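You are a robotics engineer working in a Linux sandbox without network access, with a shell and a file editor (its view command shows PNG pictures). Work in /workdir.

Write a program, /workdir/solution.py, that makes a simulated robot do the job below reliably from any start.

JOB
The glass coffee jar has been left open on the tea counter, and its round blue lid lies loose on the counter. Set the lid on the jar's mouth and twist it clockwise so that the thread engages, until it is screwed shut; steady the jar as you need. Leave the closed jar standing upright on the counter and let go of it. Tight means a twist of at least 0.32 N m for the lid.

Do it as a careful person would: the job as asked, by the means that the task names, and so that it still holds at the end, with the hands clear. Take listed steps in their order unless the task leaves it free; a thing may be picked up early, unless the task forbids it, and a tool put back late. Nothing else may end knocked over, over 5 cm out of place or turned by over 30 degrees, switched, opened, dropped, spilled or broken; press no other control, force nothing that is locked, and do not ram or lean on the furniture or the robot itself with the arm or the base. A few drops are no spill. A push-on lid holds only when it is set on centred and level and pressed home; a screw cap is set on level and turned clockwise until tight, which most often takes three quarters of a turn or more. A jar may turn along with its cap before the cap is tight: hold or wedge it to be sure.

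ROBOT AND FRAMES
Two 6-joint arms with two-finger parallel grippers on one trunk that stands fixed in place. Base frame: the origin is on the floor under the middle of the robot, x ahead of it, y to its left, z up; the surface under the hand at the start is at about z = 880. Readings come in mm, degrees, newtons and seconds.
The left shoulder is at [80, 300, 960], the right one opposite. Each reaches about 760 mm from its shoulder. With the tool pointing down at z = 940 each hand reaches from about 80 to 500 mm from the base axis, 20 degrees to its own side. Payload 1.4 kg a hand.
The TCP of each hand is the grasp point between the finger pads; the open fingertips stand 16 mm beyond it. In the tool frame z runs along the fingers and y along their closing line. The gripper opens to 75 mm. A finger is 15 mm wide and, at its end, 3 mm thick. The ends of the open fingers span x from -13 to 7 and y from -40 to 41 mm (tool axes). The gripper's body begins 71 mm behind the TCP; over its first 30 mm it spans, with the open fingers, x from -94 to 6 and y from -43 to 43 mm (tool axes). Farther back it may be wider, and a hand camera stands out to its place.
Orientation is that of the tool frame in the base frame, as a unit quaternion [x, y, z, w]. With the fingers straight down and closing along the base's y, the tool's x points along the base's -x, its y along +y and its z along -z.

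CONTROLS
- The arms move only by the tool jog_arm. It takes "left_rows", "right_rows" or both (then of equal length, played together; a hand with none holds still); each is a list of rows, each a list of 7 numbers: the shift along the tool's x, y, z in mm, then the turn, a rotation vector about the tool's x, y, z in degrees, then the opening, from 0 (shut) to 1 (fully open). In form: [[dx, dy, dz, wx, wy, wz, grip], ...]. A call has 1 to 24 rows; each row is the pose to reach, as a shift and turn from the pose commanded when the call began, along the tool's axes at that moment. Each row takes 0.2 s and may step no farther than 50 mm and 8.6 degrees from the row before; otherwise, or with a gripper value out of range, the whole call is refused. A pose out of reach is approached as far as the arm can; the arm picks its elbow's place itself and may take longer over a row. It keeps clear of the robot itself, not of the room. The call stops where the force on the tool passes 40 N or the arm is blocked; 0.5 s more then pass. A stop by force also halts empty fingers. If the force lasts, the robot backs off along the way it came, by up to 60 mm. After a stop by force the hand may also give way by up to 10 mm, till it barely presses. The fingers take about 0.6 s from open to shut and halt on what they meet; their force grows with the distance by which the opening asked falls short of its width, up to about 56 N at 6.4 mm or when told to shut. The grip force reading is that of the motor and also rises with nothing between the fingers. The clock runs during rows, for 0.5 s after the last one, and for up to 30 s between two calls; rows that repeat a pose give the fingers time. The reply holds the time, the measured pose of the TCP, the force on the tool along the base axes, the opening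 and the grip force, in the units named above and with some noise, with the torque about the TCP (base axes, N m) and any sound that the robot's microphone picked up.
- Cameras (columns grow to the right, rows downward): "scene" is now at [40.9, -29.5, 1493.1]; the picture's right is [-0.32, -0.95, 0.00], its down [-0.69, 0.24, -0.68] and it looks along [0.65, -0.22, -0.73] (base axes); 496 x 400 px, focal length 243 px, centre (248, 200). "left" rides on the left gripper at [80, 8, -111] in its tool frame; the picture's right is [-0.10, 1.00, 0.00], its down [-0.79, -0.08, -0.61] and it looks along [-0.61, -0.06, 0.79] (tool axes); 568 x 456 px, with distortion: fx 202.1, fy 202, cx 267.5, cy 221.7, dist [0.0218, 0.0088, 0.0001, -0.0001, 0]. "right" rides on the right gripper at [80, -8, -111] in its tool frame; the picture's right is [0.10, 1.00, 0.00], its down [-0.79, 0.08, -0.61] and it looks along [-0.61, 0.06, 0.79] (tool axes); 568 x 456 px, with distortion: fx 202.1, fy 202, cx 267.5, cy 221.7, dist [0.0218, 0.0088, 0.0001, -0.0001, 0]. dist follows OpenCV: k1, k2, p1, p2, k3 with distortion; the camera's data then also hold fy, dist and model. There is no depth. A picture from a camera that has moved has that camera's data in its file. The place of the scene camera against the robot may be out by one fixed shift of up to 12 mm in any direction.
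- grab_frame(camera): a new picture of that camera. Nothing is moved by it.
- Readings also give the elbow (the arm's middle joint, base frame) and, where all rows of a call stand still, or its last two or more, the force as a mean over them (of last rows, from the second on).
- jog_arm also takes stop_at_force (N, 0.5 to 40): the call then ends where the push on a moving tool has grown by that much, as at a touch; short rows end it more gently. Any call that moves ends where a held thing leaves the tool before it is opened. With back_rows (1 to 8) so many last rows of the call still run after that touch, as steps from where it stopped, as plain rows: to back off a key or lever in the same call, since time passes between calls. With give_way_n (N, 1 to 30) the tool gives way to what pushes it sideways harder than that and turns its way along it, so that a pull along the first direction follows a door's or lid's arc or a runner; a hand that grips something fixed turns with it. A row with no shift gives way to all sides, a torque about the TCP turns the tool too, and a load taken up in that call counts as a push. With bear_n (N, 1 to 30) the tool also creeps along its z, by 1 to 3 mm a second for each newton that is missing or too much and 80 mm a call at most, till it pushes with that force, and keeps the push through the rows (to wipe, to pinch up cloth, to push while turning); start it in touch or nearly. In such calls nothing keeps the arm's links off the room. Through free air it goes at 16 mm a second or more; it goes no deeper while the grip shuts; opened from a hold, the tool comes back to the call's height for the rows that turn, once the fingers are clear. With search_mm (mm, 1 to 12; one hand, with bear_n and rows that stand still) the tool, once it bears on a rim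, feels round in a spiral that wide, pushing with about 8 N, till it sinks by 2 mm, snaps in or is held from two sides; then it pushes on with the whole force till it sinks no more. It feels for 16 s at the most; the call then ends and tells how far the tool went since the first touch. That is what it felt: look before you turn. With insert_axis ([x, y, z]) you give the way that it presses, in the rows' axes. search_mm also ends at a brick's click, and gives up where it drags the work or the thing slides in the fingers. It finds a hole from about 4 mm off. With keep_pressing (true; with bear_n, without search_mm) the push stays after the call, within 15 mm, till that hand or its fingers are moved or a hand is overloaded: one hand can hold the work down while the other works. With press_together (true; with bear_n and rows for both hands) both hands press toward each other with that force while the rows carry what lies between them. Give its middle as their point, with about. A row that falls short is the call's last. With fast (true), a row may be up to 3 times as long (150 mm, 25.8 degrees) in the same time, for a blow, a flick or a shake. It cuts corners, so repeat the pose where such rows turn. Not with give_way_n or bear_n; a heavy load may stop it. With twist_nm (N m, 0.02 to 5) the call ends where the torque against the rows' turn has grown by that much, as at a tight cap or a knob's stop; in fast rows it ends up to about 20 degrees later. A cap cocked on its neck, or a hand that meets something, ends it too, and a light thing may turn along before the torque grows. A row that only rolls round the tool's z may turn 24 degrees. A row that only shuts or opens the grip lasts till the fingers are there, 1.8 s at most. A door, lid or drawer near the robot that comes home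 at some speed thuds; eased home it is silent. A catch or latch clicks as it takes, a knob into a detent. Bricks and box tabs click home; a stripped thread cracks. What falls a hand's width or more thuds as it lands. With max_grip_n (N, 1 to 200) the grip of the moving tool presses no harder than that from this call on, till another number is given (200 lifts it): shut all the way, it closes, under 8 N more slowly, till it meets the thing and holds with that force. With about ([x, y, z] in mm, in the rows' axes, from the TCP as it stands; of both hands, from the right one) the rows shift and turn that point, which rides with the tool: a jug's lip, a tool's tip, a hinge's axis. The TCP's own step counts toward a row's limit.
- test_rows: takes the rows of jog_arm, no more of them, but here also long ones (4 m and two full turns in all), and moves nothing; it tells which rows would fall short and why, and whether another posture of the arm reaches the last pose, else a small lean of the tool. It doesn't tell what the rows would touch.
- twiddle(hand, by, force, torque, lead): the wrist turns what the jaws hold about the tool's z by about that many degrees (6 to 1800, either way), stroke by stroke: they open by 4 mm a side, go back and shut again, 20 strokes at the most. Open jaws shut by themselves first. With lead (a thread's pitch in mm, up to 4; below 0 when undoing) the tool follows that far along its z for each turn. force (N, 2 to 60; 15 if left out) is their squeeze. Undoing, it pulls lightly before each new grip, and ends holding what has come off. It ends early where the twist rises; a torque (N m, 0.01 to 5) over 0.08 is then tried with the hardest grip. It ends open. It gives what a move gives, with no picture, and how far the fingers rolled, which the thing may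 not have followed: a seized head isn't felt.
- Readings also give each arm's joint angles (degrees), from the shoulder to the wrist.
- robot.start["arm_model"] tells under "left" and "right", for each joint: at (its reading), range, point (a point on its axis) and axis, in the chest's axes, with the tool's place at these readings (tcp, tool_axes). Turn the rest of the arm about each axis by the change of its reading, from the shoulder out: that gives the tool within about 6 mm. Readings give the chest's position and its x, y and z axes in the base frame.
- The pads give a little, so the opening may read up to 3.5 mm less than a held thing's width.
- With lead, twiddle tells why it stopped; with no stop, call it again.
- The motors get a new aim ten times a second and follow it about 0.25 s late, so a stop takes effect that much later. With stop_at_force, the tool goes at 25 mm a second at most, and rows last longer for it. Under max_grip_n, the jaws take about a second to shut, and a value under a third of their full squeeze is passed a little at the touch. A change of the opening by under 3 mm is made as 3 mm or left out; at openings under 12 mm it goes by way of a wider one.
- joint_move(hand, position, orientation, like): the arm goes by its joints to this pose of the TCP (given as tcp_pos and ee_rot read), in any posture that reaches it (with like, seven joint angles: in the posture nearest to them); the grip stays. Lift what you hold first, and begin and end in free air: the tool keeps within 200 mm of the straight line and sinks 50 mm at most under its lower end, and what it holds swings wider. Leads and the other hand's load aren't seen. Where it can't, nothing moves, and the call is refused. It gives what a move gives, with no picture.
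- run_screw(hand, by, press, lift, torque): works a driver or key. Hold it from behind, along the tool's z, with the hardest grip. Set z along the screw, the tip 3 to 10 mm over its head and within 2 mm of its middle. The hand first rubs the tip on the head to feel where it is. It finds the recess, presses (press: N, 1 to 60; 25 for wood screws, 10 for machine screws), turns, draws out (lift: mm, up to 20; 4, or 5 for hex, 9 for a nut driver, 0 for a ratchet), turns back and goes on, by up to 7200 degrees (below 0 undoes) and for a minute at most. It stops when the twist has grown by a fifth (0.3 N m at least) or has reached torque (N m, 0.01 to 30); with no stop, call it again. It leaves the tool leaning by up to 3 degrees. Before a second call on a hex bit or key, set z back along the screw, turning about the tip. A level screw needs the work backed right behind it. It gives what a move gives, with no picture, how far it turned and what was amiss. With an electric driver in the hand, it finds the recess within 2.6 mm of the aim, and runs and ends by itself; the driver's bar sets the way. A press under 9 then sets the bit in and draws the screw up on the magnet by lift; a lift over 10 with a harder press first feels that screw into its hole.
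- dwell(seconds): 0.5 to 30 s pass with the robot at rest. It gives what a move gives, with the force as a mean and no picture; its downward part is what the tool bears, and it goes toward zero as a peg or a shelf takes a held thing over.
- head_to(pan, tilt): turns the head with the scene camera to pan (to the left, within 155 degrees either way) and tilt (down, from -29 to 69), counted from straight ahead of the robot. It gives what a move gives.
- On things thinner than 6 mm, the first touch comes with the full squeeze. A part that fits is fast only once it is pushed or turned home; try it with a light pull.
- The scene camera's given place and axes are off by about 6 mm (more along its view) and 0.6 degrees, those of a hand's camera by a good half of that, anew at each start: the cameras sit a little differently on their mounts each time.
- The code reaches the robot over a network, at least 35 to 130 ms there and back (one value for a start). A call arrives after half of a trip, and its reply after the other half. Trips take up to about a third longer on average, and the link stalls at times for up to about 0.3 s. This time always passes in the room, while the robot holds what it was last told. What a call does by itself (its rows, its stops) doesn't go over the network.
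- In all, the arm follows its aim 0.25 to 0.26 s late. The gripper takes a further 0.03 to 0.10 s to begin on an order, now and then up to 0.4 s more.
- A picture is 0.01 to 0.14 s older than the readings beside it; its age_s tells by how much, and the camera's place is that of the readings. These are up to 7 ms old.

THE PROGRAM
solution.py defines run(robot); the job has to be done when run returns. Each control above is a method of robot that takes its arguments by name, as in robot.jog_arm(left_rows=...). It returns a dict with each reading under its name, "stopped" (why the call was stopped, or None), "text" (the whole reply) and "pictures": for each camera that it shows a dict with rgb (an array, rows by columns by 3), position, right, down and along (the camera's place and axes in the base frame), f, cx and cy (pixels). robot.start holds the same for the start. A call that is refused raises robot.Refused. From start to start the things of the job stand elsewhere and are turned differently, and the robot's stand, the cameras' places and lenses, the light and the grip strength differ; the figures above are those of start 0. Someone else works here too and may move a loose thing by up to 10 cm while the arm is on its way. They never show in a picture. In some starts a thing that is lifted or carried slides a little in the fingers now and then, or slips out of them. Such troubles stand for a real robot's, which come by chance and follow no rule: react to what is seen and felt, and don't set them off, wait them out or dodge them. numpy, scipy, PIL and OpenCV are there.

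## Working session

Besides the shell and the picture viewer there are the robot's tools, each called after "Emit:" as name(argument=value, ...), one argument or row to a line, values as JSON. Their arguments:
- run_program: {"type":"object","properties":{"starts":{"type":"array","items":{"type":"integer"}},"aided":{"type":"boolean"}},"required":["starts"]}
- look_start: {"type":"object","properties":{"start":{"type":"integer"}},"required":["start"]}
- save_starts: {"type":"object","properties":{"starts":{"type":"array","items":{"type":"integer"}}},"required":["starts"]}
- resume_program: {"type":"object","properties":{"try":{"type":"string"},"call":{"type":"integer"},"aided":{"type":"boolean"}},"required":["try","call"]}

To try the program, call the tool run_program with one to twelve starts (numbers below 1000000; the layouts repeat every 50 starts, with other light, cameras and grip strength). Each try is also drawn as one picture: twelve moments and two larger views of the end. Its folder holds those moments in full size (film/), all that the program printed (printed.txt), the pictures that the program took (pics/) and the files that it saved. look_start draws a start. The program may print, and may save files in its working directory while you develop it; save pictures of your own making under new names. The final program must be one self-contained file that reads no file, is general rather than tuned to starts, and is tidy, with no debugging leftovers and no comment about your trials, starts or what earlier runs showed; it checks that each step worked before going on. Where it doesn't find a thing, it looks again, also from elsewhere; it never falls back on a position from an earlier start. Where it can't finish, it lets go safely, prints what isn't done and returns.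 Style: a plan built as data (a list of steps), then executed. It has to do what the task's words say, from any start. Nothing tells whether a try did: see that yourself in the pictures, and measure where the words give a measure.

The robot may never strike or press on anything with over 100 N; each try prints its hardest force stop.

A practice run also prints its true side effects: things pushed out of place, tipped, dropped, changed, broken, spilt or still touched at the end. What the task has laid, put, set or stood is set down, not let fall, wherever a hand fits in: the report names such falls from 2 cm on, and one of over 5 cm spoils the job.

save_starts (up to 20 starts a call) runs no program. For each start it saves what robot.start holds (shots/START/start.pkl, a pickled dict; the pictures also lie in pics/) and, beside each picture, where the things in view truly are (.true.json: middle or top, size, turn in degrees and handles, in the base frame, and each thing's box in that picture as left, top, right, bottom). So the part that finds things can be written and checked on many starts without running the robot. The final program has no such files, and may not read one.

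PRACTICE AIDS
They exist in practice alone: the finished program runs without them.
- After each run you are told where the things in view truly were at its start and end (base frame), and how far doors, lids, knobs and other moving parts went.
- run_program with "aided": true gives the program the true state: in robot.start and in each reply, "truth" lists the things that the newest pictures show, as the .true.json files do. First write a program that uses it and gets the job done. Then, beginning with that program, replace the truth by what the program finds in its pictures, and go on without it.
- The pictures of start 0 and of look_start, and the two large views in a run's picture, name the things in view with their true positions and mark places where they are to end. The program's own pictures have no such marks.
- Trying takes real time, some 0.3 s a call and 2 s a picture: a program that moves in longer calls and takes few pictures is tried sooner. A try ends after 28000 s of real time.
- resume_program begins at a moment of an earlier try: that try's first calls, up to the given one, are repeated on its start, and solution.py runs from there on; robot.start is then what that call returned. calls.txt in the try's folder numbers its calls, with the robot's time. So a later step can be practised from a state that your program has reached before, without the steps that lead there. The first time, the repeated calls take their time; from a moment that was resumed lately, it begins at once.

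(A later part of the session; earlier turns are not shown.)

```bash
cd /workdir && cat p1.py p2.py
```

```text
"""Screw the blue lid onto the coffee jar."""
from collections import namedtuple

import cv2
import numpy as np
from scipy.spatial.transform import Rotation as Rot

UP = np.array([0.0, 0.0, 1.0])
FLAT = np.array([1.0, 1.0, 0.0])

# Sizes of the things, in mm.
COUNTER_Z = 880.0
COUNTER_THICKNESS = 38.0
LID_RADIUS, LID_HEIGHT = 32.5, 26.0
JAR_HEIGHT = 163.0
JAR_PROFILE = np.array([(0, 36), (3, 39), (7, 40), (32, 40), (43, 38.8), (52, 37), (62, 36), (72, 37), (82, 38.8),
                        (92, 40), (112, 40), (120, 37.5), (132, 30), (163, 30)], float)  # height, radius
COLLAR, RIM = (134.4, 30.7), (161.6, 28.8)  # height and radius of two rings on the neck that show dark
LABEL_SPAN = (13.0, 92.0)
GLASS_WALL = 1.6

# The robot: mm and degrees.
MAX_ROWS = 24
ARM_BASES = {"left": np.array([60.0, 300.0, 960.0]), "right": np.array([60.0, -300.0, 960.0])}
SHOULDER_OFFSET, UPPER_ARM, FOREARM, WRIST_LINK = 20.0, 264.0, 252.2, 74.0
WRIST_IN_TOOL = np.array([-44.0, 0.0, -166.3])
JOINT_LAG = np.array([0.18, 0.55, 0.45, 0.36, 0.2, 0.25])
JOINT_STIFFNESS = np.array([80.0, 80.0, 80.0, 10.0, 10.0, 10.0])
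# A finger's outline near its tip, in tool axes, with y counted from its pad.
FINGER_EDGE = np.array([(5.6, 7.3, -8), (5.6, 3.1, 16), (5.6, 0.3, 16), (-6, 0.3, 16), (-24.6, 0.3, -7)])
# A finger's cross-sections from tip to root: (z, lowest x, thickness).
FINGER_SECTIONS = [(16, -6, 3), (-7, -25, 7.5), (-27, -48, 19), (-45, -94, 35), (-60, -94, 35)]
# Boxes round the gripper's body: lowest and highest x, y, z.
BODY_BOXES = [((-94, 8), (-50, 50), (-85, -51)), ((-75, -13), (-31, 31), (-150, -80))]


def unit(v):
    return v / np.linalg.norm(v, axis=-1, keepdims=True)


def heading_vector(degrees):
    return np.array([np.cos(np.radians(degrees)), np.sin(np.radians(degrees)), 0.0])


def heading_of(v):
    return np.degrees(np.arctan2(v[1], v[0]))


def grid(*axes):
    return np.stack(np.meshgrid(*axes, indexing="ij"), -1).reshape(-1, len(axes))


def steps_within(reach, step):
    n = int(round(reach / step))
    return step * np.arange(-n, n + 1)


def ramp(value, low, high):
    return np.clip((value - low) / (high - low), 0, 1).astype(np.float32)


# ---------------------------------------------------------------- pictures

class View:
    """A picture with its camera, and how light and how blue each pixel is."""

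    def __init__(self, picture):
        self.rgb = np.ascontiguousarray(picture["rgb"])
        self.eye = np.array(picture["position"], float)
        self.axes = Rot.from_matrix(np.column_stack([picture[k] for k in ("right", "down", "along")])).as_matrix()
        self.focal = np.array([picture["f"], picture.get("fy", picture["f"])])
        self.centre = np.array([picture["cx"], picture["cy"]]) - 0.5
        self.dist = np.array(picture.get("dist", np.zeros(5)), float)
        self.hidden = np.zeros(self.rgb.shape[:2], np.float32)
        colour = cv2.GaussianBlur(self.rgb.astype(np.float32), (0, 0), 0.6)
        pixels = colour[::3, ::3].reshape(-1, 3)
        level = pixels.sum(1)
        pale = pixels[(level > np.percentile(level, 60)) & (np.ptp(pixels, axis=1) < 0.12 * level)]
        white = np.median(pale, axis=0) if len(pale) > 200 else np.full(3, np.percentile(level, 80) / 3)
        colour /= np.maximum(white, 1).astype(np.float32)
        self.light = colour.mean(2)
        self.blue = (colour[..., 2] - colour[..., 0]) / (colour[..., 2] + colour[..., 0] + 0.1)
        self.solid = np.maximum(1 - ramp(self.light, 0.25, 0.45), ramp(self.blue, 0.05, 0.25))
        self.colour = colour

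    def _distort(self, xy):
        k1, k2, p1, p2, k3 = self.dist
        x, y = xy[..., 0], xy[..., 1]
        r2 = x * x + y * y
        gain = 1 + r2 * (k1 + r2 * (k2 + r2 * k3))
        return np.stack([x * gain + 2 * p1 * x * y + p2 * (r2 + 2 * x * x),
                         y * gain + p1 * (r2 + 2 * y * y) + 2 * p2 * x * y], -1)

    def project(self, points):
        local = (points - self.eye) @ self.axes
        xy = np.clip(local[..., :2] / np.maximum(local[..., 2:], 1.0), -4, 4)
        return self._distort(xy) * self.focal + self.centre

    def rays(self, pixels):
        seen = (pixels - self.centre) / self.focal
        xy = seen.copy()
        for _ in range(12):
            xy += 0.8 * (seen - self._distort(xy))
        return unit(np.concatenate([xy, np.ones_like(xy[..., :1])], -1)) @ self.axes.T

    @staticmethod
    def sample(image, pixels, outside=0.0):
        flat = pixels.reshape(-1, 2).astype(np.float32)
        padded = np.concatenate([flat, np.zeros((-len(flat) % 1024, 2), np.float32)]).reshape(-1, 1024, 2)
        values = cv2.remap(image, padded, None, cv2.INTER_LINEAR, borderValue=outside)
        return values.reshape(-1, *image.shape[2:])[:len(flat)].reshape(pixels.shape[:-1] + image.shape[2:])

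    def visible(self, pixels):
        return self.sample(self.hidden, pixels, outside=1.0) < 0.01


def room_axes(view, yaws):
    """The room's axes as this view has them, from its straight lines; also their uncertainty in degrees."""
    grey = np.clip(view.light * 170, 0, 255).astype(np.uint8)
    found = cv2.createLineSegmentDetector(cv2.LSD_REFINE_STD, 0.9, 0.6, 1.0).detect(grey)[0]
    lines = np.zeros((0, 2, 2)) if found is None else found.reshape(-1, 2, 2).astype(float)
    length = np.linalg.norm(lines[:, 0] - lines[:, 1], axis=1)
    keep = length > 14
    if keep.sum() < 10:
        return np.eye(3), np.inf
    keep &= view.visible(lines.mean(1))
    rays, length = view.rays(lines[keep]), length[keep]
    normal, middle = unit(np.cross(rays[:, 0], rays[:, 1])), unit(rays.sum(1))

    def spread(axes):
        return np.sqrt(np.maximum(1 - (middle @ axes) ** 2, 0.02))

    tilts = steps_within(9, 1.5)
    options = Rot.from_euler("zxy", grid(yaws, tilts, tilts), degrees=True).as_matrix()
    misfit = np.abs(normal @ options / spread(options)).min(-1)
    axes = options[(np.exp(-0.5 * (misfit / 0.022) ** 2) @ length).argmax()]
    each = np.arange(len(length))
    for width in (0.03, 0.02, 0.015, 0.01, 0.01, 0.01):
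        errors = normal @ axes / spread(axes)
        which = np.abs(errors).argmin(1)
        error, sigma = errors[each, which], np.hypot(width, 0.3 / length)
        weight = np.minimum(length, 90) / 30 / (sigma * (1 + (error / sigma) ** 2)) ** 2
        slope = np.cross(axes.T[which], normal) / spread(axes)[each, which][:, None]
        information = slope.T @ (slope * weight[:, None]) + 100 * np.eye(3)
        axes = Rot.from_rotvec(-np.linalg.solve(information, slope.T @ (weight * error))).as_matrix() @ axes
    return axes, np.degrees(np.sqrt(np.diag(np.linalg.inv(information)).max()))


# ---------------------------------------------------------------- the counter, seen from the head

def jar_radius(height):
    return np.interp(height, *JAR_PROFILE.T)


def front_edge(view, room_yaw):
    """Distance of the counter's front edge from the base, along the room's depth; None if it isn't seen."""
    inward, along = heading_vector(room_yaw), heading_vector(room_yaw + 90)
    depths, sideways = np.arange(300.0, 700.0), np.arange(-260.0, 260.0, 4)
    points = depths[:, None, None] * inward + sideways[:, None] * along + (COUNTER_Z - COUNTER_THICKNESS) * UP
    wood = np.median(-view.sample(view.blue, view.project(points)), axis=1)
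    rise = np.convolve(wood, np.r_[np.ones(10), 0, -np.ones(10)] / 10, "same")[12:-12]
    return depths[12 + rise.argmax()] if rise.max() > 0.08 else None


def best_place(view, places, patches):
    """The place where a thing's patches (across, height, toward the eye; image; weight) match best, and its score."""
    toward = unit((view.eye - places) * FLAT)
    across = np.cross(UP, toward)
    score = 0.0
    for offsets, image, weight in patches:
        points = (places[:, None] + offsets[:, :1] * across[:, None] + offsets[:, 1:2] * UP
                  + offsets[:, 2:] * toward[:, None])
        score = score + weight * view.sample(image, view.project(points)).mean(1)
    return places[score.argmax()], score.max()


def ring(radius, height, angles):
    """Points round an upright axis; angle 0 faces the eye."""
    radius, height, angles = np.broadcast_arrays(radius, height, np.radians(angles))
    return np.stack([radius * np.sin(angles), height, radius * np.cos(angles)], -1).reshape(-1, 3)


def lid_patches(view):
    blue = ramp(view.blue, 0.0, 0.4)
    inside = np.vstack([ring(np.array([[12.0], [28.0]]), LID_HEIGHT, np.arange(0, 360, 30)),
                        ring(LID_RADIUS - 1, np.array([[5.0], [16.0]]), np.arange(-60, 61, 20))])
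    outside = np.vstack([ring(LID_RADIUS + 6, 0.0, np.arange(-90, 91, 20)),
                         ring(LID_RADIUS + 6, LID_HEIGHT + 3, np.arange(90, 271, 20))])
    return [(inside, blue, 1.0), (outside, blue, -0.5), (outside, 1 - ramp(view.light, 0.15, 0.3), -0.5)]


def jar_patches(view):
    dark = 1 - ramp(view.light, 0.2, 0.45)
    wood = ramp(-view.blue, 0.05, 0.2) * (1 - dark)
    label = np.maximum(ramp(view.blue, 0.05, 0.25), ramp(view.light, 0.45, 0.7) * (1 - wood))
    angles = np.arange(-60, 61, 15)
    heights = np.arange(22.0, 75.0, 10)[:, None]
    coffee = np.vstack([ring(37.0, np.array([[93.0], [101.0], [109.0]]), angles), ring(37.0, 9.0, angles)])
    sides = np.arange(5.0, 115.0, 10)[:, None]
    outside = np.vstack([ring(jar_radius(sides) + 7, sides, np.array([-90, 90])), ring(44.0, 0.0, angles)])
    return [(coffee, dark, 0.6), (ring(jar_radius(heights), heights, angles), label, 0.4),
            (outside, np.maximum(dark, ramp(view.blue, 0.05, 0.25)), -0.6)]


def search_counter(view, patches, places):
    """Where on the counter, among and around the places, the patches match best; and the score."""
    place, _ = best_place(view, places, patches)
    return best_place(view, place + grid(steps_within(7, 1), steps_within(7, 1), [0.0]), patches)


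# ---------------------------------------------------------------- outlines, seen from a hand

# Kinds of edge: darker inside, bluer inside, either of these, or a thin dark line.
DARK, BLUE, ANY, LINE = range(4)


def round_outline(eye, foot, axis, sides, ends, rings=()):
    """Outline points of a round thing, with outward steps and the kind of edge that each should show.

    sides: rows of (height, radius, slope of the radius, kind); ends: (height, radius, way along the axis, kind);
    rings: (height, radius, angles to either side of the eye's direction).
    """
    eye_height = (eye - foot) @ axis
    toward = eye - foot - eye_height * axis
    distance = np.linalg.norm(toward)
    toward, across = toward / distance, np.cross(axis, toward) / distance

    def flank(side):
        height, radius, slope, kind = sides.T
        cosine = np.clip((radius + slope * (eye_height - height)) / distance, -0.9, 0.9)
        radial = np.outer(cosine, toward) + np.outer(side * np.sqrt(1 - cosine ** 2), across)
        return foot + radius[:, None] * radial + np.outer(height, axis), unit(radial - np.outer(slope, axis)), kind

    def arc(height, radius, way, kind, angles):
        radial = np.outer(np.cos(np.radians(angles)), toward) + np.outer(np.sin(np.radians(angles)), across)
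        points = foot + radius * radial + height * axis
        normal = unit(np.cross(np.cross(axis, radial), points - eye))
        return points, normal * np.where(way * normal @ axis < 0, -1, 1)[:, None], np.full(len(angles), kind)

    near, far = np.linspace(-58, 58, 15), np.linspace(110, 250, 15)
    parts = [flank(-1), flank(1)]
    parts += [arc(height, radius, way, kind, near if (eye_height - height) * way < 0 else far)
              for height, radius, way, kind in ends]
    parts += [arc(height, radius, 1, LINE, np.r_[-angles, angles]) for height, radius, angles in rings]
    return tuple(np.concatenate(column) for column in zip(*parts))


def lid_outline(eye, foot, axis=UP):
    sides = np.array([(height, LID_RADIUS, 0, BLUE) for height in np.arange(4.0, 23.0, 2)])
    return round_outline(eye, foot, axis, sides, [(0.0, LID_RADIUS, -1, BLUE), (LID_HEIGHT - 0.3, LID_RADIUS - 0.7, 1, BLUE)])


def jar_outline(eye, foot):
    heights = np.r_[np.arange(8.0, 92.0, 4), np.arange(94.0, 114.0, 3), np.arange(142.0, 161.0, 3)]
    inset = np.select([heights > COLLAR[0], (heights > LABEL_SPAN[0]) & (heights < LABEL_SPAN[1])], [0.0, 0.4], 1.0)
    sides = np.column_stack([heights, jar_radius(heights) - GLASS_WALL * inset,
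                             (jar_radius(heights + 2) - jar_radius(heights - 2)) / 4, np.where(inset == 0.4, ANY, DARK)])
    rings = [(*COLLAR, np.arange(42, 100, 4)), (*RIM, np.arange(25, 150, 10))]
    return round_outline(eye, foot, UP, sides, [(2.5, 36.5, -1, DARK)], rings)


def finger_outline(eye, tcp, turn, gap):
    """The edges of both fingers near their tips."""
    points, outward = [], []
    for side in (-1, 1):
        corners = tcp + turn.apply((FINGER_EDGE + [0, gap / 2, 0]) * [1, side, 1])
        for a, b, count in zip(corners, corners[1:], (10, 2, 6, 10)):
            normal = unit(np.cross(b - a, a - eye))
            points.append(a + np.outer((np.arange(count) + 0.5) / count, b - a))
            outward.append(np.tile(normal * np.sign(normal @ (a + b - 2 * corners.mean(0))), (count, 1)))
    points = np.vstack(points)
    return points, np.vstack(outward), np.full(len(points), DARK)


def edge_strength(view, inner, outer, kinds):
    """From 0 to 1: how well each pair of pixels looks like the two sides of its edge."""
    inside, between, outside = (np.log(view.sample(view.light, pixels) + 0.04)
                                for pixels in (inner, (inner + outer) / 2, outer))
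    darker, line = (outside - inside) / 0.7, (np.minimum(inside, outside) - between) / 0.35
    bluer = (view.sample(view.blue, inner) - view.sample(view.blue, outer)) / 0.3
    strength = np.select([kinds == DARK, kinds == BLUE, kinds == LINE], [darker, bluer, line], np.maximum(darker, bluer))
    return np.clip(strength, 0, 1) * (view.visible(inner) & view.visible(outer))


def slide_outline(view, outline, place, reach):
    """The place within reach (across, up, toward the eye) at which the outline lies best on edges."""
    for step, span in ((2.5, np.array(reach)), (0.8, np.full(3, 2.4) * [1, 1, 2])):
        toward = unit(view.eye - place)
        across = unit(np.cross(UP, toward)) if abs(toward[2]) < 0.95 else view.axes[:, 0]
        shifts = grid(*map(steps_within, span, (step, step, 2 * step))) @ [across, np.cross(toward, across), toward]
        points, outward, kinds = outline(place)
        moved, margin = points + shifts[:, None], (1.2 + 0.5 * step) * outward
        strength = edge_strength(view, view.project(moved - margin), view.project(moved + margin), kinds)
        beyond = view.project(moved + 6 * outward)
        strength -= 0.4 * view.sample(view.solid, beyond) * view.visible(beyond) * (kinds != LINE)
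        place = place + shifts[strength.mean(1).argmax()]
    return place


def edge_offsets(view, points, outward, kinds, window):
    """For outline points: pixel, normal, how far outward the real edge lies, and its strength."""
    pixels = view.project(points)
    normals = unit(view.project(points + outward) - pixels)
    run = steps_within(window + 1.0, 0.25)
    colours = view.sample(view.colour, pixels[:, None] + run[:, None] * normals[:, None])
    change = colours[:, -4:].mean(1) - colours[:, :4].mean(1)
    change[(kinds == DARK) | (kinds == LINE)], change[kinds == BLUE] = (1, 1, 1), (1, 0, -1)
    profile = np.einsum("ntc,nc->nt", colours, change)
    before, middle, after = profile[:, :-6], profile[:, 3:-3], profile[:, 6:]
    rise = np.maximum(np.where(kinds[:, None] == LINE, before + after - 2 * middle, after - before), 1e-6) ** 4
    run = run[3:-3]
    rise *= np.abs(run - run[rise.argmax(1)][:, None]) < 1.3
    offsets = rise @ run / rise.sum(1)
    edges = pixels + offsets[:, None] * normals
    strength = edge_strength(view, edges - 2 * normals, edges + 2 * normals, kinds)
    return pixels, normals, offsets, strength * (np.abs(offsets) < window - 0.3)


def fit_outline(view, outline, guess, leeway):
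    """Adjust the outline's parameters to the picture's edges. Returns them, and the share of it that was found."""
    values = np.array(guess, float)
    for window, width in ((3.0, 1.5), (3.0, 1.0), (2.5, 0.7), (2.0, 0.6), (2.0, 0.6)):
        pixels, normals, offsets, strength = edge_offsets(view, *outline(values), window)
        slopes = np.column_stack([((view.project(outline(values + 0.01 * change)[0]) - pixels) * normals).sum(1) / 0.01
                                  for change in np.eye(len(values))])
        slopes[np.abs(slopes).max(1) > 20] = 0
        weight = strength ** 2 / (1 + (offsets / width) ** 2)
        information = slopes.T @ (slopes * weight[:, None]) + np.diag(leeway ** -2.0)
        values += np.linalg.solve(information, slopes.T @ (weight * offsets) + (guess - values) / leeway ** 2)
    return values, np.mean((strength > 0.4) & (np.abs(offsets) < 1.2))


def find_outline(view, outline, guess, reach):
    place = slide_outline(view, outline, guess, reach)
    return fit_outline(view, outline, place, np.full(3, 10.0))


def hide_gripper(view, tcp, turn, gap, fingers=True):
    """Mark the pixels that the camera's own gripper covers."""
    blocks = [grid(*box) for box in BODY_BOXES]
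    for side in (-1, 1) if fingers else ():
        sections = [grid([x, 6], [side * gap / 2, side * (gap / 2 + thick)], [z]) for z, x, thick in FINGER_SECTIONS]
        blocks += [np.vstack(pair) for pair in zip(sections, sections[1:])]
    mask = np.zeros(view.hidden.shape, np.uint8)
    for block in blocks:
        cv2.fillConvexPoly(mask, cv2.convexHull(np.round(view.project(tcp + turn.apply(block))).astype(np.int32)), 1)
    view.hidden = cv2.dilate(mask, np.ones((5, 5), np.uint8)).astype(np.float32)
```

```bash
cd /workdir && cat p3.py dev.py x3.py summ.py
```

```text
# ---------------------------------------------------------------- the hands

class Trouble(Exception):
    """A step did not work."""


def tool_turn(heading, lean):
    """Fingers along this heading, leaning up from straight down by this much, closing line level."""
    return Rot.from_euler("ZY", [heading, 180 - lean], degrees=True)


def wrist_angles(swing, turn):
    """Pitch, yaw and roll of the tool against the plane of an arm that is swung by this much (radians)."""
    return (Rot.from_euler("z", -swing) * turn * Rot.from_euler("y", -np.pi / 2)).as_euler("YZX")


def joint_angles(side, place, turn):
    """The six joint angles for a tool pose, each from its neutral place, and the reach that is left over."""
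    wrist = place + turn.apply(WRIST_IN_TOOL) - ARM_BASES[side]
    swing = np.arctan2(wrist[1], wrist[0])
    pitch, yaw, roll = wrist_angles(swing, turn)
    out = np.hypot(*wrist[:2]) - SHOULDER_OFFSET - WRIST_LINK * np.cos(pitch)
    up = wrist[2] + WRIST_LINK * np.sin(pitch)
    span = np.hypot(out, up)
    elbow = np.arccos(np.clip((span ** 2 - UPPER_ARM ** 2 - FOREARM ** 2) / (2 * UPPER_ARM * FOREARM), -1, 0.95))
    shoulder = np.arctan2(out, up) - np.arctan2(FOREARM * np.sin(elbow), UPPER_ARM + FOREARM * np.cos(elbow))
    nod = pitch - shoulder - elbow + np.radians(76.2)
    return np.degrees([swing, shoulder, elbow, nod, yaw, roll]), UPPER_ARM + FOREARM - span


def tool_pose(side, angles):
    """The tool's place and turn at these joint angles."""
    swing, shoulder, elbow, nod, yaw, roll = np.radians(angles)
    pitch = shoulder + elbow + nod - np.radians(76.2)
    out = SHOULDER_OFFSET + UPPER_ARM * np.sin(shoulder) + FOREARM * np.sin(shoulder + elbow) + WRIST_LINK * np.cos(pitch)
    up = UPPER_ARM * np.cos(shoulder) + FOREARM * np.cos(shoulder + elbow) - WRIST_LINK * np.sin(pitch)
    turn = Rot.from_euler("z", swing) * Rot.from_euler("YZX", [pitch, yaw, roll]) * Rot.from_euler("y", np.pi / 2)
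    return ARM_BASES[side] + [out * np.cos(swing), out * np.sin(swing), up] - turn.apply(WRIST_IN_TOOL), turn


def straight(start, end, step):
    """Poses (place, turn) from after start up to end, step mm and half as many degrees apart at the most."""
    shift, rotation = end[0] - start[0], (end[1] * start[1].inv()).as_rotvec(degrees=True)
    count = 1 + int(max(np.linalg.norm(shift) / step, np.linalg.norm(rotation) / min(7.0, step / 2)))
    return [(start[0] + share * shift, Rot.from_rotvec(share * rotation, degrees=True) * start[1])
            for share in np.arange(1, count + 1) / count]


class Hand:
    """One arm. It keeps its commanded pose, how its joints lag, and how hand and camera truly stand."""

    def __init__(self, robot, side, readings):
        self.robot, self.side, self.readings = robot, side, readings
        self.aim, self.opening = self.read_pose, 1.0
        self.lags = np.array([-JOINT_LAG, JOINT_LAG])  # behind the command, going backward and going forward
        self.offsets = np.zeros(6)  # from the joint angles that are read to the true ones
        self.push = 0.0  # the downward force that the command allows for
        first, (place, turn) = View(robot.start["pictures"][side]), self.read_pose
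        self.given_mount = self.mount = turn.inv().apply(first.eye - place)
        self.mount_turn = turn.inv() * Rot.from_matrix(first.axes)
        self.find_mount(first)

    def reading(self, name):
        return np.array(self.readings[f"{self.side}_{name}"], float)

    @property
    def read_pose(self):
        return self.reading("tcp_pos"), Rot.from_quat(self.reading("ee_rot"))

    @property
    def angles(self):
        return joint_angles(self.side, *self.read_pose)[0]

    @property
    def pose(self):
        return tool_pose(self.side, self.angles + self.offsets)

    @property
    def place(self):
        return self.pose[0]

    @property
    def turn(self):
        return self.pose[1]

    @property
    def ahead(self):
        return unit(self.turn.apply(UP) * FLAT)

    @property
    def gap(self):
        return float(self.reading("finger_gap"))

    def heading_to(self, place):
        return heading_of(place - ARM_BASES[self.side])

    def spare_reach(self, place, turn):
        return joint_angles(self.side, place, turn)[1]

    def given_pose(self, view):
        """The tool's pose as it was read with this picture."""
        turn = Rot.from_matrix(view.axes) * self.mount_turn.inv()
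        return view.eye - turn.apply(self.given_mount), turn

    def find_mount(self, view):
        """Learn where the camera truly sits, from where it sees its own fingertips."""
        place, turn = self.given_pose(view)
        place, share = find_outline(view, lambda at: finger_outline(view.eye, at, turn, self.gap), place, (13, 13, 20))
        if share > 0.75:
            self.mount = turn.inv().apply(view.eye - place)

    def look(self, room_yaw):
        """A picture from this hand, with the camera's pose put right by the fingertips and the room's lines."""
        view = View(self.robot.grab_frame(camera=self.side)["pictures"][self.side])
        if self.mount is self.given_mount and self.opening == 1:
            self.find_mount(view)
        read_place, read_turn = self.given_pose(view)
        self.readings.update({f"{self.side}_tcp_pos": read_place, f"{self.side}_ee_rot": read_turn.as_quat()})

        def stand():
            place, turn = self.pose
            view.axes, view.eye = (turn * self.mount_turn).as_matrix(), place + turn.apply(self.mount)
            hide_gripper(view, place, turn, self.gap)

        stand()
        seen_axes, doubt = room_axes(view, room_yaw + steps_within(9, 1.5))
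        true_turn = Rot.from_euler("z", room_yaw, degrees=True) * Rot.from_matrix(seen_axes.T) * self.turn
        swing = np.radians(self.angles[0])
        offsets = np.degrees(wrist_angles(swing, true_turn) - wrist_angles(swing, read_turn))
        if doubt < 0.45 and np.linalg.norm(offsets) < 12:
            self.offsets[3:] = offsets
            stand()
        return view

    def play(self, commands):
        """Run through commanded poses, one a row."""
        for first in range(0, len(commands), MAX_ROWS):
            part, back = commands[first:first + MAX_ROWS], self.aim[1].inv()
            rows = [[*map(float, back.apply(place - self.aim[0])), *map(float, (back * turn).as_rotvec(degrees=True)),
                     self.opening] for place, turn in part]
            self.readings.update(self.robot.jog_arm(**{f"{self.side}_rows": rows}))
            if self.readings["stopped"]:
                self.aim, self.push = self.read_pose, 0.0
                raise Trouble(self.readings["stopped"])
            self.aim = part[-1]

    def strain(self, angles, push):
        """How far each joint gives under a push downward."""
        height = tool_pose(self.side, angles)[0][2]
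        levers = np.array([height - tool_pose(self.side, angles + np.degrees(1e-3) * joint)[0][2] for joint in np.eye(6)])
        return np.degrees(push * levers / JOINT_STIFFNESS)

    def follow(self, poses, push=None, free=False):
        """Run through true poses, each joint commanded beyond them by its lag and for a push downward.

        After a move through free air, what the joints have missed corrects their lags.
        """
        last, (backward, width) = self.angles, (self.lags[0], self.lags[1] - self.lags[0])
        lag = joint_angles(self.side, *self.aim)[0] - last - self.strain(last, self.push)
        forward = np.clip((lag - backward) / width, 0, 1)
        commands = [self.aim]
        for pose, force in zip(poses, np.linspace(self.push, self.push if push is None else push, len(poses) + 1)[1:]):
            angles = joint_angles(self.side, *pose)[0] - self.offsets
            forward, last, self.push = np.clip(forward + (angles - last) / 0.1, 0, 1), angles, force
            lag = backward + forward * width + (self.strain(angles, force) if force else 0)
            commands += straight(commands[-1], tool_pose(self.side, angles + lag), 45.0)
        self.play(commands[1:])
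        if free:
            lags = self.lags + np.clip(last - self.angles, -1, 1) * [0.8 - 0.45 * forward, 0.35 + 0.45 * forward]
            half = np.clip((lags[1] - lags[0]) / 2, 0.5 * JOINT_LAG, 1.6 * JOINT_LAG)
            self.lags = lags.mean(0) + [-half, half]

    def move(self, place, turn=None, step=20.0, push=None, free=True):
        self.follow(straight(self.pose, (place, self.turn if turn is None else turn), step), push, free)

    def creep(self, place, turn, stride=11.0):
        """Go to a pose in short moves, each of which makes up for what the one before has missed."""
        for pose in straight(self.pose, (place, turn), stride):
            self.move(*pose, step=5.0)

    def settle(self, place, turn, within, tries=3):
        """Move to a pose, again and again till it is reached within so many mm."""
        for _ in range(tries):
            if np.linalg.norm(place - self.place) > within:
                self.move(place, turn, step=6.0)

    def relax(self):
        self.follow([self.pose] * 3, push=0.0)

    def grip(self, opening):
        self.opening = opening
        self.play([self.aim] * 2)


# ======== development harness
import pickle, os, traceback
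np.set_printoptions(precision=1, suppress=True, linewidth=200)
DEV = dict(calls=0, log=[], moves=[], truth={}, step='', verbose=False)
import builtins
_trace = []
def print(*a, **k):
    line = ' '.join(str(x) for x in a); _trace.append(line)
    if line.startswith(('Could', 'Done', 'Not done', 'CRASH')): builtins.print(line)
class Spy:
    def __init__(s, robot):
        s._r = robot; s.start = robot.start; s.Refused = robot.Refused
        for t in robot.start.get('truth') or []:
            if t['name'] in ('lid', 'coffee jar'): DEV['truth'][t['name']] = t
    def __getattr__(s, name):
        def f(**kw):
            r = getattr(s._r, name)(**kw); DEV['calls'] += 1
            if r.get('truth'):
                for t in r['truth']:
                    if t['name'] in ('lid', 'coffee jar'): DEV['truth'][t['name']] = t
            if r.get('stopped'): print('   STOP', name, r['stopped'])
            extra = [l for l in r['text'].split('\n') if l and not l.startswith(('time_s', 'left', 'right', 'chest', 'head', 'taken'))]
            if extra and name != 'test_rows': print('   TEXT', extra)
            if name == 'grab_frame': DEV['pic'] = r['pictures'][kw['camera']]
            elif DEV['verbose'] and name == 'jog_arm':
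                h = 'left' if 'left_rows' in kw else 'right'
                print('   jog', DEV['calls'], h, len(kw[h + '_rows']), r[h + '_tcp_pos'], 'F', r[h + '_force'], 'M', r[h + '_moment'], r[h + '_finger_gap'], tr())
            return r
        return f
def tr():
    return ' '.join('%s %s y%d t%s' % (k[-3:], [int(x) for x in t['centre']], t['yaw'], t['tilt']) for k, t in DEV['truth'].items())
_look = Hand.look
def look(self, *a, **k):
    v = _look(self, *a, **k)
    DEV['log'].append(dict(step=DEV['step'], call=DEV['calls'], side=self.side, pic=DEV['pic'], eye=v.eye, axes=v.axes, tcp=self.place, turn=self.turn.as_quat(),
                           gap=self.gap, offsets=self.offsets.copy(), truth=dict(DEV['truth']), fits=[]))
    return v
Hand.look = look
_play = Hand.play
def play(self, poses, **k):
    try: return _play(self, poses, **k)
    finally: DEV['moves'].append(dict(side=self.side, call=DEV['calls'], step=DEV['step'], aim=self.aim[0], aim_turn=self.aim[1].as_quat(), offsets=self.offsets.copy(), push=self.push, lags=self.lags.copy(),
        rd={k: v for k, v in self.readings.items() if k not in ('pictures', 'truth', 'text')}, truth=dict(DEV['truth'])))
_follow = Hand.follow
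def follow(self, poses, push=None, free=False):
    _follow(self, poses, push, free)
    p, t = poses[-1]; a = self.ahead; B = np.array([a, np.cross(UP, a), UP]); rd = self.readings
    print('   mv', DEV['calls'], self.side[0], len(poses), 'F' if free else 'c', 'p%.1f' % self.push, self.place, 'h%.0f' % heading_of(a), 'err', B @ (self.place - p), '%.1f' % np.degrees((t * self.turn.inv()).magnitude()),
          'Mz', rd['left_moment'][2], rd['right_moment'][2], 'g', rd['left_finger_gap'], rd['right_finger_gap'], tr())
Hand.follow = follow
_search = search_counter
def search_counter(view, patches, places):
    r = _search(view, patches, places); print('   search', r[0], '%.2f' % r[1]); return r
Hand.play = play
_fit = fit_outline
def fit_outline(view, outline, guess, leeway):
    r = _fit(view, outline, guess, leeway)
    if DEV['log'] and np.array_equal(view.eye, DEV['log'][-1]['eye']):
        e = DEV['log'][-1]; px, n, o, w = edge_offsets(view, *outline(r[0]), 2.0)
        e['fits'].append(dict(values=r[0], share=r[1], px=px, o=o, w=w))
        print('   fit', len(DEV['log']) - 1, e['side'], len(px), r[0], 'q %.2f' % r[1], 'off', e['offsets'][3:], tr())
    return r
def save(job, name):
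    st = {k: v for k, v in job.__dict__.items() if k not in ('robot', 'left', 'right', 'readings')}
    hands = {h: {k: v for k, v in getattr(job, h).__dict__.items() if k not in ('robot', 'readings')} for h in ('left', 'right')}
    pickle.dump((st, hands, {k: v for k, v in job.readings.items() if k != 'pictures'}, DEV['calls']), open(f'state_{name}.pkl', 'wb'))
def restore(robot, path):
    st, hands, rd, DEV['calls'] = pickle.load(open(path, 'rb'))
    job = Job.__new__(Job); job.__dict__.update(st); job.robot = robot; job.readings = rd
    for h in hands:
        o = Hand.__new__(Hand); o.__dict__.update(hands[h]); o.robot = robot; o.readings = rd; setattr(job, h, o)
    return job
def trace_plan():
    PLAN[:] = [s._replace(action=traced(s.action)) for s in PLAN]
def traced(step):
    def f(job, *a, **k):
        DEV['step'] = step.__name__
        print('STEP', step.__name__)
        r = step(job, *a, **k)
        print('  done call', DEV['calls'], 't', job.readings['time_s'], 'gaps', job.left.gap, job.right.gap, tr())
        save(job, step.__name__)
        return r
    f.__name__ = step.__name__; f.__doc__ = step.__doc__
    return f
def dev_run(robot, body):
    try: body(Spy(robot))
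    except Exception: print('CRASH', traceback.format_exc())
    print('END ' + tr()); open('trace.txt', 'w').write('\n'.join(_trace) + '\n')
    pickle.dump(DEV['log'], open('log.pkl', 'wb')); pickle.dump(DEV['moves'], open('moves.pkl', 'wb'))
def T(n): return np.array(DEV['truth'][n]['centre'])
_run=run
def run(robot):
    trace_plan(); dev_run(robot,_run)
from cal import *
import sys,glob,re,os
for d in sorted([d for a in sys.argv[1:] for d in glob.glob(f'runs/{a}*')],key=lambda d:(d[:8],int(d.split('start')[1]))):
    f=d+'/trace.txt' if os.path.exists(d+'/trace.txt') else d+'/printed.txt'
    L=open(f).read().split('\n'); M=pickle.load(open(d+'/moves.pkl','rb')); G=pickle.load(open(d+'/log.pkl','rb'))
    sc=[m for m in M if m['step']=='screw_lid']; out=d[5:]+' '+('OK ' if any(l.startswith('Done') for l in L) else 'FAIL ')+'t%d'%M[-1]['rd']['time_s']
    w=[m['rd']['right_finger_gap'] for m in M if m['step']=='take_waist']
    tw=[m for m in M if m['step']=='take_waist']
    if w: out+=' waist %.1f'%w[-1]
    if tw and tw[-1]['truth']: out+=' pushed %.0f'%np.linalg.norm(np.subtract(tw[-1]['truth']['coffee jar']['centre'],tw[max(-len(tw),-7)]['truth']['coffee jar']['centre']))
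    se=[m for m in M if m['step']=='seat_lid']
    out+=' looks %d hooks %d'%(sum(e['step']=='seat_lid' for e in G),sum(a['push']==0 and b['push']>0 for a,b in zip(se,se[1:])))
    if sc:
        T=[(m['rd']['left_moment'][2]-m['rd']['right_moment'][2])/2 for m in sc]
        out+=' gapend %.1f Tmax %.2f'%(sc[-1]['rd']['right_finger_gap'],max(T))
        if sc[0]['truth']:
            allm=se[-1:]+[m for m in M if m['call']>=sc[0]['call']]
            rel=np.unwrap([m['truth']['lid']['yaw']-m['truth']['coffee jar']['yaw'] for m in allm],period=360)
            out+=' seatz %d turned %d (max %d) tilt %d'%(allm[0]['truth']['lid']['centre'][2],rel[0]-rel[-1],rel[0]-rel.min(),max(m['truth']['coffee jar']['tilt'] for m in sc))
    q={}
    for e in G:
        for ft in e['fits']: q.setdefault((e['step'],len(ft['px'])),[]).append(ft['share'])
    out+=' q '+' '.join('%s%s %.2f'%(k[0].split('_')[0][0]+k[0].split('_')[-1][0],'J' if k[1]>100 else 'L',min(v)) for k,v in q.items())
    print(out)
    for l in L:
        if l.startswith(('Could','CRASH','Not')) or ('TEXT' in l and 'held thing' not in l): print('      ',l[:170])
```

```bash
cd /workdir && cat p4.py
```

```text
# ---------------------------------------------------------------- the job

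PARKED = {"left": np.array([330.0, 330.0, 1060.0]), "right": np.array([330.0, -330.0, 1060.0])}
HEAD_POSES = [(-3, 50), (-22, 44), (20, 44)]
# A grip: the fingers' lean, the height over the thing's foot, how far short of its axis, and the openings that fit.
Grip = namedtuple("Grip", "lean height short gaps")
NECK_GRIP = Grip(62.0, 152.0, 0.0, (54.0, 67.0))
WAIST_GRIP = Grip(90.0, 60.0, 7.0, (69.5, 74.7))
LID_GRIP = Grip(52.0, 18.5, 4.0, (61.0, 67.0))
WAIST_HEADING = 25.0
JAR_WEIGHT = 4.5
CARRY_HEIGHT = 13.0
# The jar is closed at a spot where the right camera clears the counter's edge and the left hand can swing round it.
SPOT_FROM_EDGE, SPOT_FROM_LEFT_ARM = 58.0, 545.0
ROOM_FOR_LID = 140.0
# The lid's way onto the mouth: ahead of the mouth's middle, above the rim, its tilt, and the push downward.
HOOK_PATH = [(-5, 10, 12, 0.0), (-5, 0, 12, 0.0), (-5, -1, 12, 1.5), (2, -4, 12, 1.5), (1, -6, 0, 1.5), (0, -10, 0, 2.0)]
TIGHT_TWIST = 0.5
ROUNDS = 8


def grip_pose(grip, foot, heading, back=0.0, above=0.0):
    return foot + (grip.height + above) * UP - (grip.short + back) * heading_vector(heading), tool_turn(heading, grip.lean)


class Job:
    def __init__(self, robot):
        self.robot, self.readings = robot, dict(robot.start)
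        self.left, self.right = (Hand(robot, side, self.readings) for side in ("left", "right"))
        self.room_yaw = self.edge = self.spot = None
        self.jar = self.lid = None  # their feet, as the head sees them
        self.lid_on_jar = self.engaged = self.tight = False
        self.neck = self.waist = None  # the jar's foot, while the right hand is round its neck or its waist
        self.lid_rest = self.cap = None  # the held lid's foot: where it can be laid down, or where it sits on the jar

    # ---- finding things

    @property
    def leftward(self):
        return heading_vector(self.room_yaw + 90)

    def on_counter(self, depth, sideways):
        return (np.multiply.outer(self.edge + depth, heading_vector(self.room_yaw))
                + np.multiply.outer(sideways, self.leftward) + COUNTER_Z * UP)

    def park(self, hand):
        if np.linalg.norm(hand.place - PARKED[hand.side]) > 40:
            hand.move(hand.place - 60 * heading_vector(hand.angles[0] + hand.angles[4]) + 40 * UP, step=12.0)
        hand.move(PARKED[hand.side], tool_turn(0, 45), step=25.0)

    def counter_views(self):
        """Pictures of the counter from one place after another."""
        for pan, tilt in HEAD_POSES:
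            self.readings.update(self.robot.head_to(pan=pan, tilt=tilt))
            view = View(self.robot.grab_frame(camera="scene")["pictures"]["scene"])
            axes, doubt = room_axes(view, steps_within(30, 1.5))
            if doubt > 0.5:
                continue
            if self.edge is None:
                self.room_yaw = heading_of(axes[:, 0])
            view.axes = Rot.from_euler("z", self.room_yaw, degrees=True).as_matrix() @ axes.T @ view.axes
            self.edge = self.edge or front_edge(view, self.room_yaw)
            if self.edge:
                yield view
        for hand, heading in ((self.left, -40), (self.right, 40)) if self.edge else ():
            hand.move(PARKED[hand.side], tool_turn(heading, 30))
            view = hand.look(self.room_yaw)
            self.park(hand)
            yield view

    def survey(self):
        self.jar = self.lid = None
        for view in self.counter_views():
            places = self.on_counter(*grid(np.arange(10, 330, 6), np.arange(-420, 400, 6)).T)
            if self.jar is None:
                place, score = search_counter(view, jar_patches(view), places)
                if score < 0.5:
                    continue
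                self.jar = place
            on_jar = self.jar + grid(steps_within(12, 4), steps_within(12, 4), [145.0, 160.0])
            place, score = search_counter(view, lid_patches(view), np.vstack([places, on_jar]))
            if score > 0.6:
                self.lid, self.lid_on_jar = place, place[2] > COUNTER_Z
                self.engaged, self.tight = self.engaged and self.lid_on_jar, self.tight and self.lid_on_jar
                spots = self.on_counter(SPOT_FROM_EDGE, np.arange(-20.0, 80.0))
                self.spot = spots[np.abs(np.linalg.norm(spots - ARM_BASES["left"], axis=1) - SPOT_FROM_LEFT_ARM).argmin()]
                return
        raise Trouble("no jar is seen standing on the counter" if self.jar is None else "the lid is not seen")

    def see(self, view, outline, guess, reach, least):
        place, share = find_outline(view, lambda at: outline(view.eye, at), guess, reach)
        if share < least:
            raise Trouble("it is not where it was seen before")
        return place

    def approach(self, hand, outline, grip, foot, heading, stations, least):
        """Go through stations (back from the grip, above it), looking anew at each. Returns the thing's foot."""
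        for number, station in enumerate(stations):
            hand.move(*grip_pose(grip, foot, heading, *station), step=12.0 if number else 20.0)
            foot = self.see(hand.look(self.room_yaw), outline, foot, (10, 10, 15) if number else (32, 25, 40), least)
        return foot

    def take(self, hand, grip):
        hand.grip(0.0)
        self.check_hold(hand, grip)

    def check_hold(self, hand, grip):
        if not grip.gaps[0] < hand.gap < grip.gaps[1]:
            raise Trouble(f"the {hand.side} hand has no proper hold, at an opening of {hand.gap} mm")

    # ---- the jar

    def room_lacking(self):
        return 0.0 if self.lid_on_jar else max(ROOM_FOR_LID - (self.lid - self.jar) @ self.leftward, 0.0)

    def jar_must_move(self):
        return self.room_lacking() or np.linalg.norm(self.spot - self.jar) > 15

    def take_neck(self):
        hand, heading = self.right, self.right.heading_to(self.jar)
        self.neck = self.approach(hand, jar_outline, NECK_GRIP, self.jar, heading, [(130, 0), (60, 0)], 0.25)
        hand.creep(*grip_pose(NECK_GRIP, self.neck, heading), stride=22.0)
        self.take(hand, NECK_GRIP)

    def carry_jar(self, goal):
        hand, start, end = self.right, self.neck, self.neck + goal - self.jar
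        for foot, step in ((start, 2.5), (end, 12.0)):
            pose = grip_pose(NECK_GRIP, foot, hand.heading_to(foot), above=CARRY_HEIGHT)
            hand.move(*pose, step, push=-JAR_WEIGHT)
            hand.settle(*pose, within=5.0)
        self.jar, self.neck = goal, end
        self.set_jar_down()
        self.check_hold(hand, NECK_GRIP)

    def set_jar_down(self):
        hand = self.right
        hand.move(hand.place * FLAT + (self.neck[2] + NECK_GRIP.height) * UP, step=2.5, free=False)
        hand.relax()

    def make_room_for_lid(self):
        self.carry_jar(self.jar - (self.room_lacking() + 15) * self.leftward)

    def bring_jar(self):
        self.carry_jar(self.spot)
        self.leave_neck()

    def leave_neck(self):
        hand = self.right
        hand.grip(1.0)
        hand.move(hand.place - 100 * hand.ahead, step=12.0)
        self.neck = None

    def take_waist(self):
        hand, heading = self.right, self.room_yaw + WAIST_HEADING
        foot = self.approach(hand, jar_outline, WAIST_GRIP, self.jar, heading, [(110, 90), (70, 65)], 0.25)
        hand.move(*grip_pose(WAIST_GRIP, foot, heading, back=60), step=10.0)
        self.waist = foot
        hand.creep(*grip_pose(WAIST_GRIP, foot, heading, back=40))
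        hand.creep(*grip_pose(WAIST_GRIP, foot, heading))
        self.take(hand, WAIST_GRIP)

    def leave_waist(self):
        hand = self.right
        hand.grip(1.0)
        hand.move(hand.place - 70 * hand.ahead, step=6.0)
        self.waist = None

    # ---- the lid

    def lid_approach(self):
        """Close the left hand on the lid where it lies. Returns its foot."""
        hand, heading = self.left, self.left.heading_to(self.lid)
        stations = [(85, 15), (40, 8)] if self.lid_on_jar else [(66, 52), (26, 26), (8, 6)]
        hand.move(*grip_pose(LID_GRIP, self.lid, heading, *np.add(stations[0], 30)), step=25.0)
        foot = self.approach(hand, lid_outline, LID_GRIP, self.lid, heading, stations, 0.5)
        hand.creep(*grip_pose(LID_GRIP, foot, heading))
        hand.settle(*grip_pose(LID_GRIP, foot, heading), within=2.5)
        self.take(hand, LID_GRIP)
        return foot

    def take_lid(self):
        hand = self.left
        foot = self.lid_approach()
        self.lid_rest = self.on_counter(90, self.spot @ self.leftward + 190) + (foot - self.lid) * UP
        hand.move(hand.place + (30 if self.lid_on_jar else CARRY_HEIGHT) * UP, step=5.0)
        self.carry_lid_aside()
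        self.check_hold(hand, LID_GRIP)

    def carry_lid_aside(self):
        hand = self.left
        place, turn = grip_pose(LID_GRIP, self.lid_rest, hand.heading_to(self.lid_rest), above=CARRY_HEIGHT)
        if hand.place[2] > place[2] + 60:
            hand.move(hand.place * FLAT + (place[2] + JAR_HEIGHT + 15) * UP, step=10.0, push=0.0)
            hand.move(place + (JAR_HEIGHT + 15) * UP - 30 * hand.ahead, turn)
        hand.move(place, turn, step=15.0)

    def lay_lid_down(self):
        hand = self.left
        self.carry_lid_aside()
        hand.move(hand.place - CARRY_HEIGHT * UP, step=3.0, push=1.0, free=False)
        hand.relax()

    def see_held_lid(self, view):
        """The held lid's foot and axis in tool axes."""
        hand, (place, turn) = self.left, self.left.pose
        frame = turn * tool_turn(0, LID_GRIP.lean).inv()
        hide_gripper(view, place, turn, hand.gap, fingers=False)

        def axis(tilts):
            return frame.apply(unit(np.r_[np.radians(tilts), 1.0]))

        guess = place + frame.apply([LID_GRIP.short, 0, -LID_GRIP.height])
        foot = slide_outline(view, lambda at: lid_outline(view.eye, at, axis([0, 0])), guess, (5, 12, 15))
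        values, share = fit_outline(view, lambda v: lid_outline(view.eye, v[:3], axis(v[3:])),
                                    np.r_[foot, 0, 0], np.array([10, 10, 10, 3.0, 1.5]))
        hide_gripper(view, place, turn, hand.gap)
        if share < 0.6:
            raise Trouble("the lid has shifted in the fingers")
        return turn.inv().apply(values[:3] - place), turn.inv().apply(axis(values[3:]))

    def hover_lid(self, foot, reach):
        """Bring the held lid just over the mouth. Returns the jar's foot, and the lid's foot and level turn."""
        hand = self.left
        for _ in range(6):
            view = hand.look(self.room_yaw)
            held, axis = self.see_held_lid(view)
            foot, reach = self.see(view, jar_outline, foot, reach, 0.15), (8, 8, 10)
            turn = tool_turn(hand.heading_to(foot), LID_GRIP.lean)
            turn = Rot.from_rotvec(np.cross(turn.apply(axis), UP)) * turn
            miss = foot + (JAR_HEIGHT + 12) * UP - hand.place - hand.turn.apply(held)
            if abs(miss @ np.cross(UP, hand.ahead)) < 0.9 and np.linalg.norm(miss) < 5:
                break
            hand.settle(foot + (JAR_HEIGHT + 12) * UP - turn.apply(held), turn, within=0.7, tries=1)
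        return foot, held, turn

    def seat_lid(self):
        hand = self.left
        self.check_hold(hand, LID_GRIP)
        near, turn = grip_pose(LID_GRIP, self.jar, hand.heading_to(self.jar), 45, JAR_HEIGHT + 25)
        hand.move(near + 110 * self.leftward, turn)
        hand.move(near, turn)
        foot, reach = self.jar, (32, 25, 40)
        for _ in range(5):
            foot, held, turn = self.hover_lid(foot, reach)
            ahead, rim, reach = heading_vector(hand.angles[0]), foot + JAR_HEIGHT * UP, (8, 8, 10)
            for forward, height, tilt, push in HOOK_PATH:
                tilted = Rot.from_rotvec(tilt * np.cross(ahead, UP), degrees=True) * turn
                hand.move(rim + forward * ahead + height * UP - tilted.apply(held), tilted, 2.5, push, free=height > 5)
            lid = hand.place + hand.turn.apply(held)
            if lid[2] < rim[2] - 8:
                self.cap, self.lid_rest, self.lid_on_jar, self.engaged = lid, None, True, True
                return
            hand.move(rim + 12 * UP - turn.apply(held), turn, 4.0, push=0.0)
        raise Trouble("the lid does not go onto the mouth")

    def take_cap(self):
        self.cap = self.lid_approach()

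    def swing_range(self):
        """The left hand's first and last heading in a clockwise stroke."""
        hand, radial = self.left, self.left.heading_to(self.cap)
        headings = np.arange(min(radial + 35, self.room_yaw + WAIST_HEADING - 22), radial - 35, -1.0)
        spare = np.array([hand.spare_reach(*grip_pose(LID_GRIP, self.cap, heading)) for heading in headings])
        return headings[(spare > 20) | (np.abs(headings - radial) < 12)][[0, -1]]

    def stroke(self, end, push):
        """Turn the lid clockwise about its axis, up to a heading. Returns how far, and whether it got tight."""
        hand, (place, turn) = self.left, self.left.pose
        whole, turned, step = heading_of(hand.ahead) - end, 0.0, 4.0
        while turned < whole - 1:
            angles = np.linspace(turned, min(turned + step, whole), 2 + int(step / 4))[1:]
            spins = [Rot.from_euler("z", -angle, degrees=True) for angle in (*angles, angles[-1])]
            hand.follow([(self.cap + spin.apply(place - self.cap), spin * turn) for spin in spins], push)
            turned, twist = angles[-1], (hand.reading("moment")[2] - self.right.reading("moment")[2]) / 2
            self.check_hold(hand, LID_GRIP)
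            self.check_hold(self.right, WAIST_GRIP)
            if twist > TIGHT_TWIST:
                return turned, True
            step = 4.0 if twist > 0.2 else min(2 * step, 11.0)
        return turned, False

    def regrip(self, heading):
        hand = self.left
        hand.relax()
        hand.grip(1.0)
        start = heading_of(hand.ahead)
        headings = np.linspace(start, heading, 2 + int(abs(heading - start) / 5))
        hand.follow([grip_pose(LID_GRIP, self.cap, h) for h in (*headings, heading)], free=True)
        self.take(hand, LID_GRIP)

    def screw_lid(self):
        hand, (first, last) = self.left, self.swing_range()
        height = hand.place[2]
        turned, tight = self.stroke(last, 1.5)
        self.cap = self.cap + (hand.place[2] - height) * UP
        while turned < 900:
            self.regrip((first + last) / 2 if tight else first)
            more, again = self.stroke(last, 1.0)
            if tight and again:
                self.tight = True
                return
            turned, tight = turned + more, again
        raise Trouble("the lid turns without getting tight")

    # ---- the end

    def let_go(self):
        """Set down whatever is held, and take both hands clear."""
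        if self.cap is not None:
            self.left.relax()
        elif self.lid_rest is not None and self.left.gap > 20:
            self.lay_lid_down()
        self.lid_rest = self.cap = None
        if self.neck is not None:
            self.set_jar_down()
            self.leave_neck()
        if self.waist is not None:
            self.leave_waist()
        for hand in (self.right, self.left):
            if hand.opening < 1:
                hand.grip(1.0)
            self.park(hand)

    def inspect(self):
        self.survey()
        if not self.tight:
            raise Trouble("the lid is not on the jar")


Step = namedtuple("Step", "what action needed", defaults=[lambda job: True])
PLAN = [
    Step("take the hands out of the view", Job.let_go),
    Step("find the jar and the lid", Job.survey),
    Step("lift the loose lid off the jar", Job.take_lid, lambda job: job.lid_on_jar and not job.engaged),
    Step("take the jar by its neck", Job.take_neck, Job.jar_must_move),
    Step("move the jar away from the lid", Job.make_room_for_lid, Job.room_lacking),
    Step("pick up the lid", Job.take_lid, lambda job: not job.lid_on_jar),
    Step("stand the jar between the hands", Job.bring_jar, lambda job: job.neck is not None),
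    Step("hold the jar by its waist", Job.take_waist),
    Step("take hold of the lid on the jar", Job.take_cap, lambda job: job.engaged),
    Step("set the lid on the jar's mouth", Job.seat_lid, lambda job: not job.engaged),
    Step("screw the lid tight", Job.screw_lid),
    Step("let go of the jar", Job.let_go),
    Step("see that the closed jar stands", Job.inspect),
]


def run(robot):
    job = Job(robot)
    for _ in range(ROUNDS):
        try:
            for step in PLAN:
                if step.needed(job):
                    step.action(job)
            print("Done: the lid is screwed tight and the jar stands on the counter.")
            return
        except (Trouble, robot.Refused) as trouble:
            print(f"Could not {step.what}: {trouble}.")
    job.let_go()
    print("Not done: the lid is not screwed tight.")
```

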